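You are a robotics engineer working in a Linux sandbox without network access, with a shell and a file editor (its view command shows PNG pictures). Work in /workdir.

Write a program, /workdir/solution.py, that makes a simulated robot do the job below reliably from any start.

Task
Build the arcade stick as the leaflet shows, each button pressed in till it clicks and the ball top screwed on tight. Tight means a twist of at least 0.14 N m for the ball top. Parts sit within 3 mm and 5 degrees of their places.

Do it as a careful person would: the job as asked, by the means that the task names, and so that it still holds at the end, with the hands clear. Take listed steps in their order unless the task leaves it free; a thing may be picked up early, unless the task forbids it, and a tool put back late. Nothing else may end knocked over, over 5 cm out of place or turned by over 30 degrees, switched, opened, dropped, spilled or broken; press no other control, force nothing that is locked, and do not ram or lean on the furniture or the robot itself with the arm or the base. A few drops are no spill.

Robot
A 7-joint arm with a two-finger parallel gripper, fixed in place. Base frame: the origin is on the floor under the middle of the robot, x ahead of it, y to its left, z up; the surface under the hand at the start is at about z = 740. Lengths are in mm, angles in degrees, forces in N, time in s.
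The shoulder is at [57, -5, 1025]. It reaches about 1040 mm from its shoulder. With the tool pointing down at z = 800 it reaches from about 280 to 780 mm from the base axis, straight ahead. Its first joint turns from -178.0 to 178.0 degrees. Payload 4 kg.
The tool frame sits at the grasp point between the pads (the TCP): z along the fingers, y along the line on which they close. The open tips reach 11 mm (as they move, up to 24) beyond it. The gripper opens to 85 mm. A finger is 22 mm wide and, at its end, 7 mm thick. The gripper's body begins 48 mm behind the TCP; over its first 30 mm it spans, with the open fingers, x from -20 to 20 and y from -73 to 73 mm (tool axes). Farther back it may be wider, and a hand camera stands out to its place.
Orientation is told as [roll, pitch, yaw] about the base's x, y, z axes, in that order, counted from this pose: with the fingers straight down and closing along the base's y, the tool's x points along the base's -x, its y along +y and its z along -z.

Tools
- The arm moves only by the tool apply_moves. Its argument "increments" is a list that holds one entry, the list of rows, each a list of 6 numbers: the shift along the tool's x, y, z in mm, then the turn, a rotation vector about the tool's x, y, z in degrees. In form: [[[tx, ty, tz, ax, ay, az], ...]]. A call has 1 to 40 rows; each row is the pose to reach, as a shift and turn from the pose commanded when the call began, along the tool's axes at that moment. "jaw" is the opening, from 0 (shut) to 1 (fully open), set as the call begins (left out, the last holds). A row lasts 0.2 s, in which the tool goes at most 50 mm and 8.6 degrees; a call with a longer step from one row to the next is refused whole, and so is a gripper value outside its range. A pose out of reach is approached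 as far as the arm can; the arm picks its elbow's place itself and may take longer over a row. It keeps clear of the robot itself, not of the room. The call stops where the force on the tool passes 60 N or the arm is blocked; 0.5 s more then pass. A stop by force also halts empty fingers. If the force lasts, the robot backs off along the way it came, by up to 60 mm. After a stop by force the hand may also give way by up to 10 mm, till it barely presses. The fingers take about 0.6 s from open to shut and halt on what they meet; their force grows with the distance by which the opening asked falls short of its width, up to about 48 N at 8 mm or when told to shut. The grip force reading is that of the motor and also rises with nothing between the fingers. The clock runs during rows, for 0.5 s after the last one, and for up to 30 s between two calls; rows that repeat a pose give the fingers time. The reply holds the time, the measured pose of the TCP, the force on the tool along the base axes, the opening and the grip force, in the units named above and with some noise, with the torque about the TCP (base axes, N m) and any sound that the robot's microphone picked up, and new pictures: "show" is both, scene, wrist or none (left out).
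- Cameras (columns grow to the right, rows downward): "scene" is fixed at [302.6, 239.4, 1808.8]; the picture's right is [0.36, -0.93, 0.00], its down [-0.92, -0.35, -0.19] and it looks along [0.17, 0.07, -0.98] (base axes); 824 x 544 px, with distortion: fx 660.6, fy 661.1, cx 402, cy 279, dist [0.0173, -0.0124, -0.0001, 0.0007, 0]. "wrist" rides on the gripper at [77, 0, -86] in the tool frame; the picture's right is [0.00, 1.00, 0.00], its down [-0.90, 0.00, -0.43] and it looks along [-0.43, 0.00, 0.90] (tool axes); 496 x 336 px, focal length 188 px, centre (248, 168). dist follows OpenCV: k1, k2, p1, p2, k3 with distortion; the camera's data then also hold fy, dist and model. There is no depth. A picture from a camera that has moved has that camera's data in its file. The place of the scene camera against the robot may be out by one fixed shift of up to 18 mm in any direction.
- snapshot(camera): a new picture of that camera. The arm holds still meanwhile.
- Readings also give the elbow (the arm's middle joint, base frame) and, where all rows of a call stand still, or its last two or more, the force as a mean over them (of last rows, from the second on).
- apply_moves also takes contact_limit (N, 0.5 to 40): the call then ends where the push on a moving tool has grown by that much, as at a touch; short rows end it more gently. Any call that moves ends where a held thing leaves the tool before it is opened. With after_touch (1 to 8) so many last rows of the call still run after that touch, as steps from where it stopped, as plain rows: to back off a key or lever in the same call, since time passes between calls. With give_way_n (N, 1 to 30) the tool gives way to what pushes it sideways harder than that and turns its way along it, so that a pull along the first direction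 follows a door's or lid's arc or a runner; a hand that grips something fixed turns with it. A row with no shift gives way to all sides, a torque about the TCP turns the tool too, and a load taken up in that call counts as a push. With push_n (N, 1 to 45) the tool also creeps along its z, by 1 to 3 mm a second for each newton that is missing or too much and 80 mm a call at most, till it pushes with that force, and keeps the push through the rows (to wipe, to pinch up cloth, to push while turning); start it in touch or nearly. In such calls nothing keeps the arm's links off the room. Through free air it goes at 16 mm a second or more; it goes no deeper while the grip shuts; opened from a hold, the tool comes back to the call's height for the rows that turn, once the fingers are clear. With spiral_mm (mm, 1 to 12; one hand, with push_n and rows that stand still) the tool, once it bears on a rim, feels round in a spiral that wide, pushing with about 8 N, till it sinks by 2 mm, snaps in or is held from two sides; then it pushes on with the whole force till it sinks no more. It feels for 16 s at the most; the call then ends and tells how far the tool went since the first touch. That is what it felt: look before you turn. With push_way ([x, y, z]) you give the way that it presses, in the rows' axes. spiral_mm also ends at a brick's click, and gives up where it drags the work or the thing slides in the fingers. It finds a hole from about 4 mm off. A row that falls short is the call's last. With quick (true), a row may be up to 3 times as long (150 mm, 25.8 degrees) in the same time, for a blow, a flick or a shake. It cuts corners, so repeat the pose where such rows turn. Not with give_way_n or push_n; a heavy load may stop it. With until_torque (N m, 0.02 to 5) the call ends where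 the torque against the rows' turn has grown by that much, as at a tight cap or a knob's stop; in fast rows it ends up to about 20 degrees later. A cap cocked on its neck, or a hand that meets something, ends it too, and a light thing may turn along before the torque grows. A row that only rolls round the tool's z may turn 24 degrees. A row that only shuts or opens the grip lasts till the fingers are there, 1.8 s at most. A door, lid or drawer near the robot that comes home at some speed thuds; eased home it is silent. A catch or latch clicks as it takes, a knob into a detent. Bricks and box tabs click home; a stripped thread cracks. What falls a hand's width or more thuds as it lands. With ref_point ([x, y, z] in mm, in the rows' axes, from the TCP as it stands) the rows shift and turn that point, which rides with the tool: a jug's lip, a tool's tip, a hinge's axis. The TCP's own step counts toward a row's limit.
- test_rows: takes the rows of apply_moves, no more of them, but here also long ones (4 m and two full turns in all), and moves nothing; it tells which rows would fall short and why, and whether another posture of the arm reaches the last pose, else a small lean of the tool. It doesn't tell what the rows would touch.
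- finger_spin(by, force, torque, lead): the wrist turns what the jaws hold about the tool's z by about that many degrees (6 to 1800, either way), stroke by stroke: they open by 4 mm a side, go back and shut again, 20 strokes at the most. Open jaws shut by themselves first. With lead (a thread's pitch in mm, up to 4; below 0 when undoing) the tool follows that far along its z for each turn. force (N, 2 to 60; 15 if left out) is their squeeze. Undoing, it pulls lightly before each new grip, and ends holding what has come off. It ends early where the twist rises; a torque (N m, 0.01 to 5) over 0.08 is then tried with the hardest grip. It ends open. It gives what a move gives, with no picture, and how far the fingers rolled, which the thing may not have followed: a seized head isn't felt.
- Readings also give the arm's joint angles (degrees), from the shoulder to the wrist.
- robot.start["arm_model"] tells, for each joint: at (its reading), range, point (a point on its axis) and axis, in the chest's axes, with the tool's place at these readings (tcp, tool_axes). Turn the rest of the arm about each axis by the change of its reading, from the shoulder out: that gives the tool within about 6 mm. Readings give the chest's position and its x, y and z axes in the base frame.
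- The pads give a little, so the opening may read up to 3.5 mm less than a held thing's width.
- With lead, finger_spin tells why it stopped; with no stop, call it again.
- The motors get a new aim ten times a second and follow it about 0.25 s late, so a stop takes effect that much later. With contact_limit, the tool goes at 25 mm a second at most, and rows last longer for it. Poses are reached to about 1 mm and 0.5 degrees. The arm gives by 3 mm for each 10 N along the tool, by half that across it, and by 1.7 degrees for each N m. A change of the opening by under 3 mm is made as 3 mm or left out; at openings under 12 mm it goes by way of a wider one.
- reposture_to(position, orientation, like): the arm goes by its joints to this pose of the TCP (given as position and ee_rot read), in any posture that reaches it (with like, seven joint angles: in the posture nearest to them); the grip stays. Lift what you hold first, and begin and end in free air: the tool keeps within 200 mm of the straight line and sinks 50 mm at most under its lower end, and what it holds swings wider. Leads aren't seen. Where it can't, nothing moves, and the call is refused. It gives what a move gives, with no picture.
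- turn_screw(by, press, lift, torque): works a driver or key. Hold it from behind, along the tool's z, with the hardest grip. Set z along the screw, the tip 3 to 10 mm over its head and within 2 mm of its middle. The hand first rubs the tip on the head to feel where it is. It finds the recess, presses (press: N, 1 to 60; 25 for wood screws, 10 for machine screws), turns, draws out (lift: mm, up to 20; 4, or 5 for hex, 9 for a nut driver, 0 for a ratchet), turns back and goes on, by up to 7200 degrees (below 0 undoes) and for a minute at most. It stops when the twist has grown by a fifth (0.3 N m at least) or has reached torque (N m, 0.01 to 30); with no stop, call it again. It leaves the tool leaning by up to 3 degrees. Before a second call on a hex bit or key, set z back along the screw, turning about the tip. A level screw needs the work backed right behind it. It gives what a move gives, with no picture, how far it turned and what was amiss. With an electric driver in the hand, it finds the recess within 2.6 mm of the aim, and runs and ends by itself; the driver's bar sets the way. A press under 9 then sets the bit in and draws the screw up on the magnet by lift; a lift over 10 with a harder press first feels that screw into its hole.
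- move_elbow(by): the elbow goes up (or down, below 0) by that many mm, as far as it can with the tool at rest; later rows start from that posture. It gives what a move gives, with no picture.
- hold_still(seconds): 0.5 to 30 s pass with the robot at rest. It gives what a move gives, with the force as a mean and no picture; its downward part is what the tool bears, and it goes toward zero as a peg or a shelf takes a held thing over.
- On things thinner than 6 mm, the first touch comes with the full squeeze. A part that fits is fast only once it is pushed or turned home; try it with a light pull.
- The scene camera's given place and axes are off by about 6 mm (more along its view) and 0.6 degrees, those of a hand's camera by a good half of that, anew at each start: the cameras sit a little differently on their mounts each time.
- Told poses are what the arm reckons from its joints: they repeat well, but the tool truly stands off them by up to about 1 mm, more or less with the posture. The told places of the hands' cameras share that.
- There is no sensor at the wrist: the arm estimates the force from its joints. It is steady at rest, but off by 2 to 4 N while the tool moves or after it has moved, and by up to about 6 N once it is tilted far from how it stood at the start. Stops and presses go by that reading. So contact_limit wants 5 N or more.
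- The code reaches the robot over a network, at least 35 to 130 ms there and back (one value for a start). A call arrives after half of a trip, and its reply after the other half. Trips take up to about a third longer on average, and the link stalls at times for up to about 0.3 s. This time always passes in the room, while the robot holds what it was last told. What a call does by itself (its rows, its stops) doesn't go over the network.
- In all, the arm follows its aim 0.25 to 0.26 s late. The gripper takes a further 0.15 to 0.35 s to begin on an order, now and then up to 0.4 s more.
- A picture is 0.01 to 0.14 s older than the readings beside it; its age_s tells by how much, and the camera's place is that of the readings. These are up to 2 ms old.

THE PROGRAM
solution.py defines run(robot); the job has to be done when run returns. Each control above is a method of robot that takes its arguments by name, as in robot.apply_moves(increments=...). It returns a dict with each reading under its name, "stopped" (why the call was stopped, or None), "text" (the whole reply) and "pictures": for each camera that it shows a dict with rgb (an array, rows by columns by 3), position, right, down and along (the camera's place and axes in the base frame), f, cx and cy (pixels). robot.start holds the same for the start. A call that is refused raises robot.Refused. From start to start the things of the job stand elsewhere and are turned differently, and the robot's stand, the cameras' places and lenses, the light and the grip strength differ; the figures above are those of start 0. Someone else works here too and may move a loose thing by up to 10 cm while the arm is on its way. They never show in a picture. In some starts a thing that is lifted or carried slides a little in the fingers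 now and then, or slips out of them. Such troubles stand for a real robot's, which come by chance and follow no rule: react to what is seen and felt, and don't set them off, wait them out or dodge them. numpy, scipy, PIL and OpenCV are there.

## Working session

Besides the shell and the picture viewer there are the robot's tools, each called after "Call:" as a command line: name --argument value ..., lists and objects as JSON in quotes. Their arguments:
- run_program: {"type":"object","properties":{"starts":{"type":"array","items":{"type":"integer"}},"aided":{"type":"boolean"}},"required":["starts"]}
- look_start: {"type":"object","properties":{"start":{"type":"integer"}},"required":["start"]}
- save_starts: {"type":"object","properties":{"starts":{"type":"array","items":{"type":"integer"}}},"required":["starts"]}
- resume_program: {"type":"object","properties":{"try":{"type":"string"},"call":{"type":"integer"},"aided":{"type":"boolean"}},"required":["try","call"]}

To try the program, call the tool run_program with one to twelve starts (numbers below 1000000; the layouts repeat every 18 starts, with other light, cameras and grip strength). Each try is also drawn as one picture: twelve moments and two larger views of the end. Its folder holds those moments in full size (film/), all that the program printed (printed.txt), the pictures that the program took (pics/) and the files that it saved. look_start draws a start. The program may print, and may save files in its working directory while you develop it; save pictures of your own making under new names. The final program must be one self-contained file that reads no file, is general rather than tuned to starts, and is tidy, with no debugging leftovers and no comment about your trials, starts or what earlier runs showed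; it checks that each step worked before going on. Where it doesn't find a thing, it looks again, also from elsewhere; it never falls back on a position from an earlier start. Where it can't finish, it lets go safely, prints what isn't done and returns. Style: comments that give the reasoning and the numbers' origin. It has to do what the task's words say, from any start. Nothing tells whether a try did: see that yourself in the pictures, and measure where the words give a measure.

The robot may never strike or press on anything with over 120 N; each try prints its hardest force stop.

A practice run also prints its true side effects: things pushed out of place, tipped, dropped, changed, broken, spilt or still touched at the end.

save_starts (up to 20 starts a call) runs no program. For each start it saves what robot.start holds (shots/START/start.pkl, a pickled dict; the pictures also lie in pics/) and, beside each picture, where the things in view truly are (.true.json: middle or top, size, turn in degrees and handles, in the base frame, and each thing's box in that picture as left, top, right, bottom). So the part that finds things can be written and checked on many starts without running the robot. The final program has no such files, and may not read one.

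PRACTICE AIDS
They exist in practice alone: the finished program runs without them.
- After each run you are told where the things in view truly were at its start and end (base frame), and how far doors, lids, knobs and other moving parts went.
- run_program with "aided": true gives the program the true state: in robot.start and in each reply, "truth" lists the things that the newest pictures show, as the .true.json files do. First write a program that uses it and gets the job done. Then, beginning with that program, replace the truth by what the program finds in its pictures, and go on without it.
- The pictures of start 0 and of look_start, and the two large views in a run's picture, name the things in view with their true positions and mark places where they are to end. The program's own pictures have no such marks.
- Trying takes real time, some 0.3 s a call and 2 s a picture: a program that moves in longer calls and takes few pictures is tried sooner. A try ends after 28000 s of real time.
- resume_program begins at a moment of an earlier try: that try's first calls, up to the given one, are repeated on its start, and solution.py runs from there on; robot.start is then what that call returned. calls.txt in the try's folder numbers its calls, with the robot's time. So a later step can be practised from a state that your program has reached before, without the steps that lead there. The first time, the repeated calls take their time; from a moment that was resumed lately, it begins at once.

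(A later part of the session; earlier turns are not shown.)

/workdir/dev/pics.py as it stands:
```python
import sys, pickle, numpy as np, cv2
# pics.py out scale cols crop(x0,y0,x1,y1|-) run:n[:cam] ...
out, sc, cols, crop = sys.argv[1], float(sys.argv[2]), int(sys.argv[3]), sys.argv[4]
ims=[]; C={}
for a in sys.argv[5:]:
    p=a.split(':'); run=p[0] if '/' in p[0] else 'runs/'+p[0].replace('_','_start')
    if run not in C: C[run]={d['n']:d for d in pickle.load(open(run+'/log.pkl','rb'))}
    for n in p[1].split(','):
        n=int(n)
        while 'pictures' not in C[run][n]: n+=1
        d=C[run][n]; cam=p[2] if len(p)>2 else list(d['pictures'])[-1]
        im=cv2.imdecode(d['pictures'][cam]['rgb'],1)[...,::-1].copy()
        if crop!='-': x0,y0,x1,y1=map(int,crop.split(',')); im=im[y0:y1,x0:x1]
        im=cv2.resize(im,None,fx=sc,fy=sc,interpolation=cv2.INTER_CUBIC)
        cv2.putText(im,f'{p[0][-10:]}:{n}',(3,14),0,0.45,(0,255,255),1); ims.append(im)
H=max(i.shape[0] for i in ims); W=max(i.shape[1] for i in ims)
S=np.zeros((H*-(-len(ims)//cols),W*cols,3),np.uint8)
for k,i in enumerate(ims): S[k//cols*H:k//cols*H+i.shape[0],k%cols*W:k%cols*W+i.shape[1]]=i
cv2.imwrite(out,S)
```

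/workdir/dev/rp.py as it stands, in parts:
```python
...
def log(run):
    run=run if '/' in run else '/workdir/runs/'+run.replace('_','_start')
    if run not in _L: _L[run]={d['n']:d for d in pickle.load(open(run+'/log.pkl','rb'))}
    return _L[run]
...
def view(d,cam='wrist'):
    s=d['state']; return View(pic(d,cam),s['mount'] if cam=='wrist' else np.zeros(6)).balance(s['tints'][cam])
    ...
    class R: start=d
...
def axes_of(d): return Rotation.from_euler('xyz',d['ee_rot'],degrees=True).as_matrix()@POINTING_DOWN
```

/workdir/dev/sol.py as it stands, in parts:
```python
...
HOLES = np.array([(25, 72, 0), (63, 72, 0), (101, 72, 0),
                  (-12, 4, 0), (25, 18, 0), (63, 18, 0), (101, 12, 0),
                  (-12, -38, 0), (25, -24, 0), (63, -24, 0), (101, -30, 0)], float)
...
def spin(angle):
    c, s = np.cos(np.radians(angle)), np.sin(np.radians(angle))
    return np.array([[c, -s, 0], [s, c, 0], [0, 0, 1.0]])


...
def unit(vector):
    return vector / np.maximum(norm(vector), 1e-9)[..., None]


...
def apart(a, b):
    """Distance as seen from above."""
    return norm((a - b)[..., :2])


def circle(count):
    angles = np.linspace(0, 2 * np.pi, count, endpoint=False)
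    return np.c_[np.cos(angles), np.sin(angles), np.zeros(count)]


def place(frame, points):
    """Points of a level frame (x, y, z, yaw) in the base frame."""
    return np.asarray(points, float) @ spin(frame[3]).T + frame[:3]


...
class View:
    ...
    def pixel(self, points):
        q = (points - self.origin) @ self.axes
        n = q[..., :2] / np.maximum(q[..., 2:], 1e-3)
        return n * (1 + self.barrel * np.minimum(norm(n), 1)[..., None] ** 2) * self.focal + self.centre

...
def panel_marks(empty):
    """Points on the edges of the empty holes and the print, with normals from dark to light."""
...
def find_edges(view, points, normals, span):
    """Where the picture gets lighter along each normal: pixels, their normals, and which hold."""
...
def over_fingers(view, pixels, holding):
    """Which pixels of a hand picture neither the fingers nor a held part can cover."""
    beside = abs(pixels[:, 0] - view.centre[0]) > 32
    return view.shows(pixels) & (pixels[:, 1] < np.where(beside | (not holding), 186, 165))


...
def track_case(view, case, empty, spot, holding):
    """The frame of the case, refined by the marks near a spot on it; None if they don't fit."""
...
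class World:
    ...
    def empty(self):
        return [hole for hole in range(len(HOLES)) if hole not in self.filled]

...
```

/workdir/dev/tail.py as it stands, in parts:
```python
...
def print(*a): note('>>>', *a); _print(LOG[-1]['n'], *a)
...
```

```bash
cd /workdir; sed -n '/^  81 /,/^  92 /p' runs/014_start14/log.txt | cut -c1-170; sed -n '/^  194 /,/^  232 /p' runs/014_start14/log.txt | grep -vE '/go |/stay ' | cut -c1-170
```

```text
  81 193.8 mount_button/put_in/line_up/travel [444.2, 213.9, 848.1] F [-0.5, -1.0, -1.1] w 0.0 q [-3, 104, 3, 45, -1] stopped in row 6: the held thing left the tool; the 
>>> button 4 (red): the part slipped out of the fingers
  82 194.9 recover/rise/go [443.9, 214.0, 887.7] F [0.3, 0.2, -0.1] w 0.0 q [-4, 101, 2, 51, 0]  
  83 198.6 mount_button/look_at/travel [390.5, 435.1, 869.5] F [-0.7, -1.2, -2.8] w 84.8 q [-9, 80, 7, 59, -5]  
SHOWS_BUTTON False (3, 'red')
  84 201.4 locate/examine/look_at/travel [444.5, 213.9, 822.5] F [-2.1, 0.5, -1.1] w 84.8 q [-4, 105, 3, 40, -3]  
FIT_PART red [449.7 198.9 743.3] [ 0.  0. -1.] views 1 misfit 0.38 lead 0.12 TRUE red button d=[0.3 0.1 8.7] tilt 180 yaw 148.0
  85 204.8 locate/examine/look_at/travel [449.1, 198.4, 812.7] F [1.2, 1.0, -1.2] w 84.8 q [13, 107, -12, 39, -49]  
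FIT_PART red [449.7 199.  743.3] [ 0.  0. -1.] views 2 misfit 0.38 lead 0.13 TRUE red button d=[ 0.3 -0.   8.7] tilt 180 yaw 148.0
  86 209.8 locate/examine/look_at/travel [449.5, 198.6, 813.3] F [-1.9, -0.4, 2.4] w 84.8 q [-20, 106, 19, 40, 43]  
FIT_PART red [449.7 199.1 743.3] [ 0.  0. -1.] views 3 misfit 0.76 lead 0.05 TRUE red button d=[ 0.3 -0.1  8.7] tilt 180 yaw 148.0
  87 213.8 fetch/set_aside/grip/travel [452.0, 199.4, 811.9] F [-0.1, -0.8, -2.4] w 70.0 q [-1, 86, -7, 67, -18]  
>>> button 4 (red): the red part is no longer where it was
  88 214.9 recover/rise/go [451.4, 199.1, 852.0] F [0.0, -0.3, -2.8] w 70.0 q [-1, 84, -7, 72, -18]  
  89 218.3 mount_button/look_at/travel [390.1, 434.4, 870.0] F [0.4, -0.8, -1.2] w 84.8 q [-11, 80, 8, 59, -6]  
SHOWS_BUTTON False (3, 'red')
  90 221.9 locate/examine/look_at/travel [703.9, 120.7, 828.7] F [-0.3, -0.8, 0.1] w 84.8 q [-1, 51, 1, 70, 0]  
FIT_PART red [702.4 119.7 757. ] [0. 0. 1.] views 1 misfit 0.35 lead 0.13 TRUE red button d=[-0.4  0.3 -5. ] tilt 0 yaw 154.0
  91 224.8 locate/examine/look_at/travel [703.0, 120.6, 828.8] F [-1.3, -0.8, -1.3] w 84.8 q [-13, 51, 12, 71, 54]  
FIT_PART red [702.5 119.7 757. ] [0. 0. 1.] views 2 misfit 0.30 lead 0.18 TRUE red button d=[-0.5  0.3 -5. ] tilt 0 yaw 154.0
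  92 229.3 locate/examine/look_at/travel [702.5, 119.4, 826.5] F [-1.0, -1.6, -0.8] w 84.8 q [12, 52, -11, 70, -54]  
  194 434.6 fetch/set_aside/grip/travel [450.5, 198.7, 811.9] F [-0.5, -1.7, 0.1] w 70.3 q [-2, 92, -5, 59, -20]  
>>> button 10 (red): the red part is no longer where it was
  196 437.9 mount_button/look_at/travel [424.0, 362.8, 870.6] F [-0.6, -2.6, -2.0] w 85.1 q [-12, 87, 8, 56, -7]  
SHOWS_BUTTON False (9, 'red')
  197 441.9 locate/examine/look_at/travel [219.4, 821.9, 822.4] F [0.3, -0.8, -1.6] w 85.1 q [-16, 26, 17, 58, -4]  
FIT_PART red [229.9 841.7 757. ] [0. 0. 1.] views 1 misfit 0.18 lead 0.01 TRUE ball top d=[-0.9 -0.7 -1. ] tilt 104 yaw 128.0
  198 444.9 locate/examine/look_at/travel [224.0, 813.5, 822.2] F [-1.7, -0.6, 0.3] w 85.1 q [-7, 31, 7, 55, -62]  
FIT_PART ball [229.8 841.4 754.4] [0. 0. 1.] views 2 misfit 0.22 lead 0.21 TRUE ball top d=[-0.8 -0.4  1.6] tilt 104 yaw 128.0
  200 450.9 locate/examine/look_at/travel [427.4, 256.2, 858.6] F [-0.1, 0.1, 0.2] w 85.1 q [-14, 104, 10, 43, -16]  
  201 452.6 locate/examine/look_at/travel [451.7, 191.9, 827.1] F [-0.7, -1.0, 0.3] w 85.1 q [-12, 106, 11, 41, -10]  
FIT_PART red [449.6 198.6 743.3] [ 0.  0. -1.] views 1 misfit 0.42 lead 0.03 TRUE red button d=[0.4 0.4 8.7] tilt 180 yaw 148.0
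  202 455.6 locate/examine/look_at/travel [448.6, 198.7, 813.7] F [-0.4, 0.4, 0.1] w 85.1 q [-29, 106, 27, 42, 36]  
FIT_PART red [450.5 199.8 757. ] [0. 0. 1.] views 2 misfit 0.84 lead 0.02 TRUE red button d=[-0.5 -0.8 -5. ] tilt 180 yaw 148.0
  203 460.0 locate/examine/look_at/travel [449.9, 199.4, 827.5] F [-3.2, 0.3, -2.0] w 85.1 q [4, 106, -3, 41, -57]  
FIT_PART red [449.7 199.  743.3] [ 0.  0. -1.] views 3 misfit 0.76 lead 0.01 TRUE red button d=[0.3 0.  8.7] tilt 180 yaw 148.0
  204 462.7 fetch/set_aside/grip/travel [449.2, 198.5, 812.0] F [-0.3, -0.8, -0.2] w 70.3 q [-8, 92, -1, 59, -24]  
REFIT_PLACE red [451.5 199.  743.3] TRUE red button d=[-1.5  0.   8.7] tilt 180 yaw 148.0
GRIP red r 439 [-26.9  -6.8 -13.4]
  209 471.9 fetch/set_aside/put_down/travel [559.9, 170.2, 791.9] F [0.7, -2.7, -0.4] w 32.8 q [-9, 68, 6, 72, -7]  
  213 478.9 locate/examine/look_at/travel [559.9, 169.6, 813.2] F [0.1, 0.8, -0.7] w 85.1 q [-11, 87, 10, 50, -8]  
FIT_PART red [558.8 169.  743.3] [ 0.  0. -1.] views 1 misfit 0.44 lead 0.05 TRUE red button d=[0.2 1.  8.7] tilt 179 yaw 164.0
  214 481.8 locate/examine/look_at/travel [558.6, 169.5, 812.8] F [-0.4, -0.3, 0.0] w 85.1 q [5, 88, -5, 48, -56]  
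FIT_PART red [558.6 169.2 743.3] [ 0.  0. -1.] views 2 misfit 0.43 lead 0.08 TRUE red button d=[0.4 0.8 8.7] tilt 179 yaw 164.0
  215 486.6 locate/examine/look_at/travel [558.8, 169.0, 813.4] F [-0.1, -2.3, -1.6] w 85.1 q [-26, 87, 24, 52, 42]  
FIT_PART red [558.6 169.4 743.3] [ 0.  0. -1.] views 3 misfit 0.75 lead 0.05 TRUE red button d=[0.4 0.6 8.7] tilt 179 yaw 164.0
  216 490.4 fetch/set_aside/grip/travel [558.3, 169.2, 809.6] F [0.4, -2.5, 0.8] w 70.3 q [-6, 88, 5, 48, -23]  
REFIT_PLACE red [558.3 168.9 743.3] TRUE red button d=[0.7 1.1 8.7] tilt 179 yaw 164.0
GRIP red r 526 [-18.7   0.    0. ]
  221 499.3 fetch/set_aside/put_down/travel [560.1, 160.2, 790.4] F [-0.1, -0.1, 0.5] w 32.8 q [-10, 88, 10, 46, -10]  
  225 506.8 locate/examine/look_at/travel [559.3, 160.1, 812.9] F [-0.2, -1.8, -0.5] w 85.1 q [-10, 88, 10, 49, -8]  
FIT_PART red [560.3 159.9 743.3] [ 0.  0. -1.] views 1 misfit 0.44 lead 0.04 TRUE red button d=[-0.3  1.1  8.7] tilt 180 yaw 179.0
  226 510.1 locate/examine/look_at/travel [560.0, 160.0, 812.7] F [-2.6, -0.6, 0.7] w 85.1 q [-26, 88, 24, 51, 41]  
FIT_PART red [560.4 160.5 743.3] [ 0.  0. -1.] views 2 misfit 0.89 lead 0.01 TRUE red button d=[-0.4  0.5  8.7] tilt 180 yaw 179.0
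  227 514.9 locate/examine/look_at/travel [560.5, 160.2, 813.2] F [0.0, -2.9, 0.0] w 85.1 q [6, 88, -6, 49, -55]  
FIT_PART red [560.2 160.3 743.3] [ 0.  0. -1.] views 3 misfit 0.77 lead 0.06 TRUE red button d=[-0.2  0.7  8.7] tilt 180 yaw 179.0
  228 518.7 fetch/set_aside/grip/travel [560.0, 160.7, 810.1] F [-1.3, 1.3, -1.1] w 70.3 q [-6, 88, 6, 49, -22]  
REFIT_PLACE red [560.4 159.9 743.3] TRUE red button d=[-0.4  1.1  8.7] tilt 180 yaw 179.0
```

```bash
cd /workdir; python dev/pics.py /tmp/a.png 3 4 188,130,308,240 014_14:84,85,86,87,201,202,90,197,198 014_2:19,20,22; cat runs/014_start*/log.txt | grep FIT_PART | grep -E 'views 1' | awk '{k=$2; for(i=1;i<=NF;i++){if($i=="misfit")m=$(i+1); if($i=="lead")l=$(i+1)}; n[k]++; M[k]+=m; Ld[k]+=l; if(m>X[k])X[k]=m} END{for(k in n) print k,n[k],M[k]/n[k],X[k],Ld[k]/n[k]}'
```

```text
washer 7 0.141429 0.21 0
ball 14 0.160714 0.20 0.231429
red 48 0.362292 0.45 0.07875
yellow 25 0.3364 0.43 0.3332
white 41 0.379512 0.86 0.306098
sleeve 16 0.671875 1.31 0.46125
blue 24 0.329167 0.42 0.320417
green 25 0.3108 0.44 0.3432
```

View /tmp/a.png

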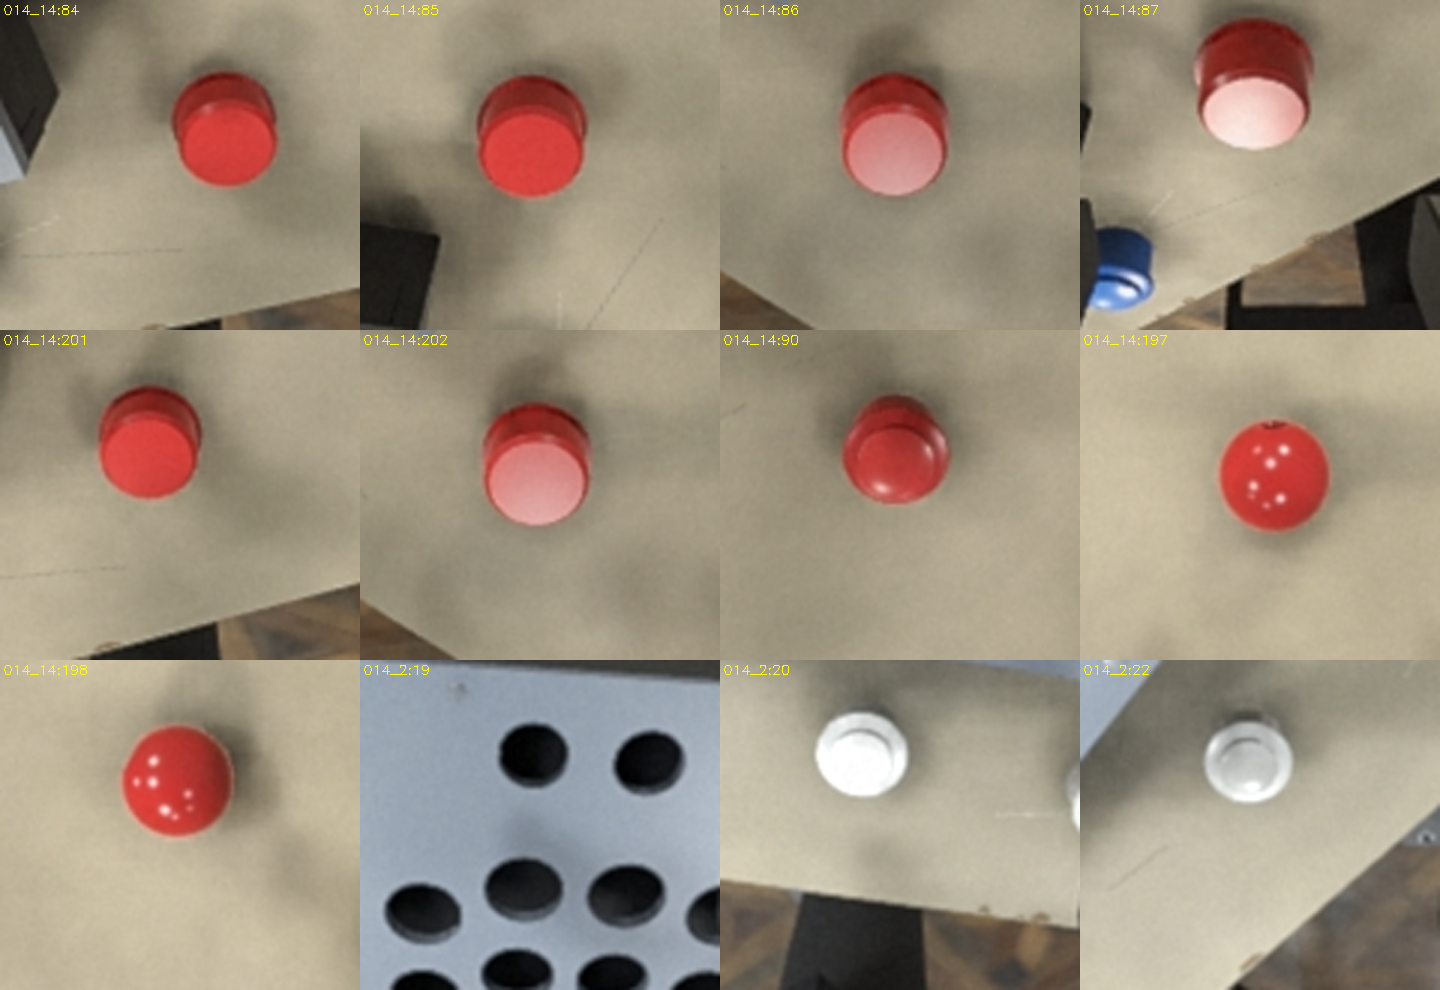

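```bash
cd /workdir; cat > /tmp/t.py <<'E'
from rp import *
import sol
ims=[]
for run,n in (('014_7',108),('014_7',159),('014_7',196),('014_4',181),('014_8',193),('014_5',183)):
    L=log(run)
    while 'pictures' not in L[n]: n+=1
    d=L[n]; v=view(d); s=d['state']; empty=[i for i in range(11) if i not in s['filled']]; spot=HOLES[empty[0]]
    pts,nor=panel_marks(empty); marks=place(s['case'],pts); px=v.pixel(marks); seen=over_fingers(v,px,True)
    p,a,good=find_edges(v,marks,nor@spin(s['case'][3]).T,2); m=((px-p)*a).sum(1)
    im=cv2.resize(v.rgb.astype(np.uint8)[...,::-1],None,fx=2,fy=2,interpolation=cv2.INTER_CUBIC)
    for q,g,mm,se in zip(px,good,m,seen):
        if se: cv2.circle(im,tuple((2*q+.5).round().astype(int).tolist()),1,(0,255,0) if g and abs(mm)<.8 else (0,0,255),-1)
    ims.append(im[150:480,270:720]); print(run,n,d['tag'][-20:],track_case(v,s['case'],empty,spot,True) is not None)
cv2.imwrite('/tmp/a.png',np.vstack([np.hstack(ims[:3]),np.hstack(ims[3:])]))
E
./py /tmp/t.py
```

```text
014_7 108 ut_in/line_up/travel False
014_7 159 ut_in/line_up/travel False
014_7 196 ut_in/line_up/travel False
014_4 181 ut_in/line_up/travel False
014_8 193 ut_in/line_up/travel False
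014_5 183 ut_in/line_up/travel False
```

View /tmp/a.png

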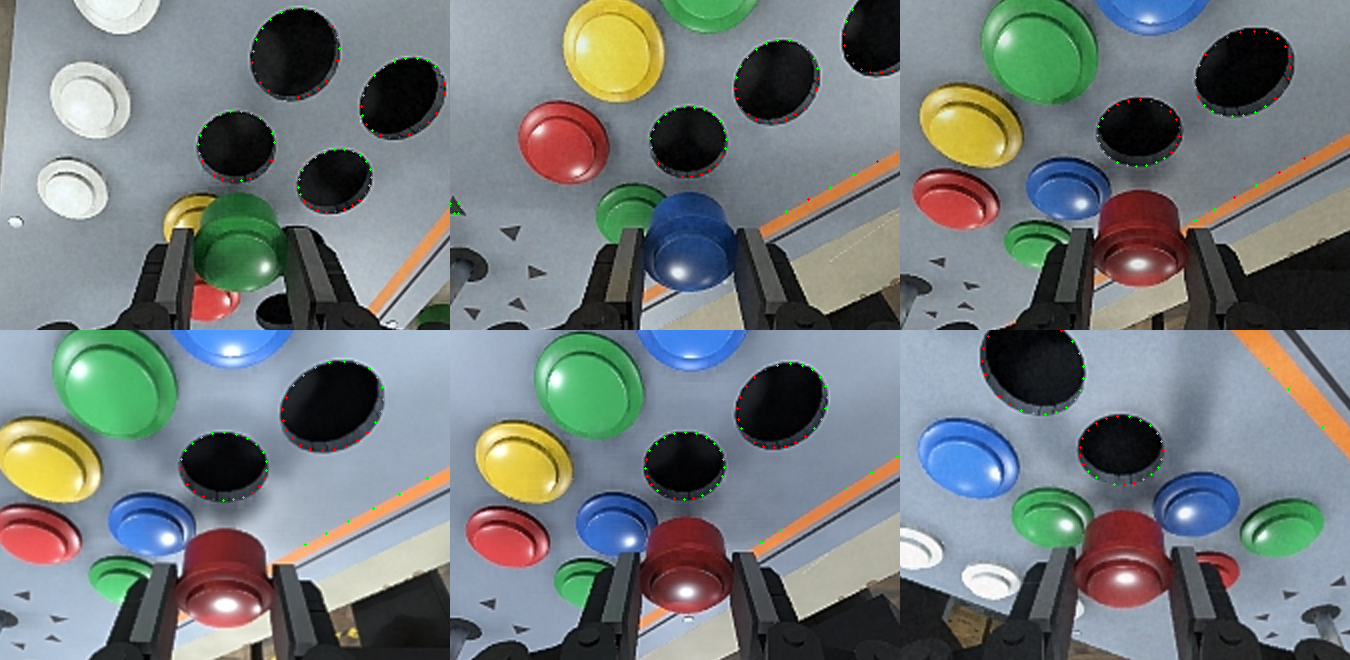

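```bash
cd /workdir; cat > /tmp/t.py <<'E'
from rp import *
import sol,glob
def tc(view, case, empty, spot, holding, free):
    points, normals = panel_marks(empty)
    weights = 60 / (60 + apart(points, spot))
    rims = np.arange(len(points)) < 24*len(empty)
    x = np.zeros(4)
    def frame(x):
        yaw = case[3] + x[2]
        return np.r_[place(case, spot) + (x[0], x[1], 0) - spin(yaw) @ spot, yaw]
    def marks(x): return place(frame(x), points + x[3]*normals*rims[:,None])
    def misses(x): return ((view.pixel(marks(x)) - pixels) * across).sum(1)
    for span in (5, 3, 2):
        seen = over_fingers(view, view.pixel(marks(x)), holding)
        pixels, across, good = find_edges(view, marks(x), normals @ spin(frame(x)[3]).T, span)
        good &= seen
        x = least_squares(lambda x: np.r_[(misses(x) * weights)[good], x / (10, 10, 2, free)], x, loss='cauchy', f_scale=0.1 * span).x
    fitting = good & (abs(misses(x)) < 0.8)
    near = seen & (apart(points, spot) < 40)
    return frame(x), x[3], fitting[near].sum()/near.sum(), fitting.sum()/seen.sum()
for run in sorted(glob.glob('/workdir/runs/014_*')):
    L=log(run); R={.001:[],1:[]}
    for n,d in L.items():
        if 'pictures' in d and d['tag'].endswith('line_up/travel') and 'mount_button' in d['tag']:
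            s=d['state']; v=view(d); empty=[i for i in range(11) if i not in s['filled']]; spot=HOLES[empty[0]]
            c=[t for t in d['truth'] if 'case' in t['name']][0]
            for f in R:
                fr,wd,a,b=tc(v,s['case'],empty,spot,True,f); e=place(fr,spot)-place(np.r_[c['centre'],c['yaw']],spot)
                cam=unit(axes_of(d)[:,0]*(1,1,0)); R[f].append([e[0],e[1],e@cam,wd,a,b])
    o=run[-6:]
    for f in R:
        r=np.array(R[f]); o+=f' | sd {r[:,:2].std(0).round(2).tolist()} toward {r[:,2].mean():.2f} wid {r[:,3].mean():.2f} min {r[:,4].min():.2f} {r[:,5].min():.2f}'
    print(o)
E
./py /tmp/t.py
```

```text
tart10 | sd [0.28, 0.28] toward 1.08 wid 0.00 min 0.65 0.58 | sd [0.21, 0.21] toward 0.79 wid 0.47 min 0.94 0.94
tart11 | sd [0.11, 0.18] toward 0.75 wid 0.00 min 0.86 0.89 | sd [0.11, 0.16] toward 0.68 wid 0.19 min 0.94 0.95
tart12 | sd [0.43, 0.32] toward -0.96 wid 0.00 min nan nan | sd [0.37, 0.27] toward -1.12 wid 0.19 min nan nan
tart13 | sd [0.2, 0.12] toward -0.22 wid 0.00 min 0.90 0.93 | sd [0.22, 0.06] toward -0.34 wid 0.16 min 0.97 0.99
tart14 | sd [0.38, 0.18] toward 0.22 wid 0.00 min nan 0.70 | sd [0.29, 0.16] toward 0.04 wid 0.31 min nan 0.96
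start2 | sd [0.3, 0.23] toward -0.30 wid 0.00 min nan 0.86 | sd [0.34, 0.28] toward -0.36 wid 0.20 min nan 0.92
start4 | sd [0.27, 0.32] toward -0.21 wid 0.00 min 0.53 0.65 | sd [0.18, 0.2] toward -0.51 wid 0.41 min 0.96 0.99
start5 | sd [0.24, 0.55] toward 1.30 wid 0.00 min 0.53 0.63 | sd [0.24, 0.49] toward 1.13 wid 0.43 min 0.87 0.92
start6 | sd [0.22, 0.5] toward 1.24 wid 0.00 min 0.69 0.67 | sd [0.15, 0.47] toward 0.84 wid 0.41 min 0.98 0.96
start7 | sd [0.19, 0.32] toward -0.24 wid 0.00 min 0.49 0.53 | sd [0.15, 0.14] toward -0.63 wid 0.51 min 0.96 0.92
start8 | sd [0.2, 0.26] toward -0.05 wid 0.00 min 0.50 0.54 | sd [0.15, 0.19] toward -0.38 wid 0.48 min 0.92 0.93
start9 | sd [0.38, 0.31] toward 0.37 wid 0.00 min 0.71 0.72 | sd [0.32, 0.31] toward 0.08 wid 0.36 min 0.95 0.96/tmp/t.py:20: RuntimeWarning: invalid value encountered in scalar divide
  return frame(x), x[3], fitting[near].sum()/near.sum(), fitting.sum()/seen.sum()
```

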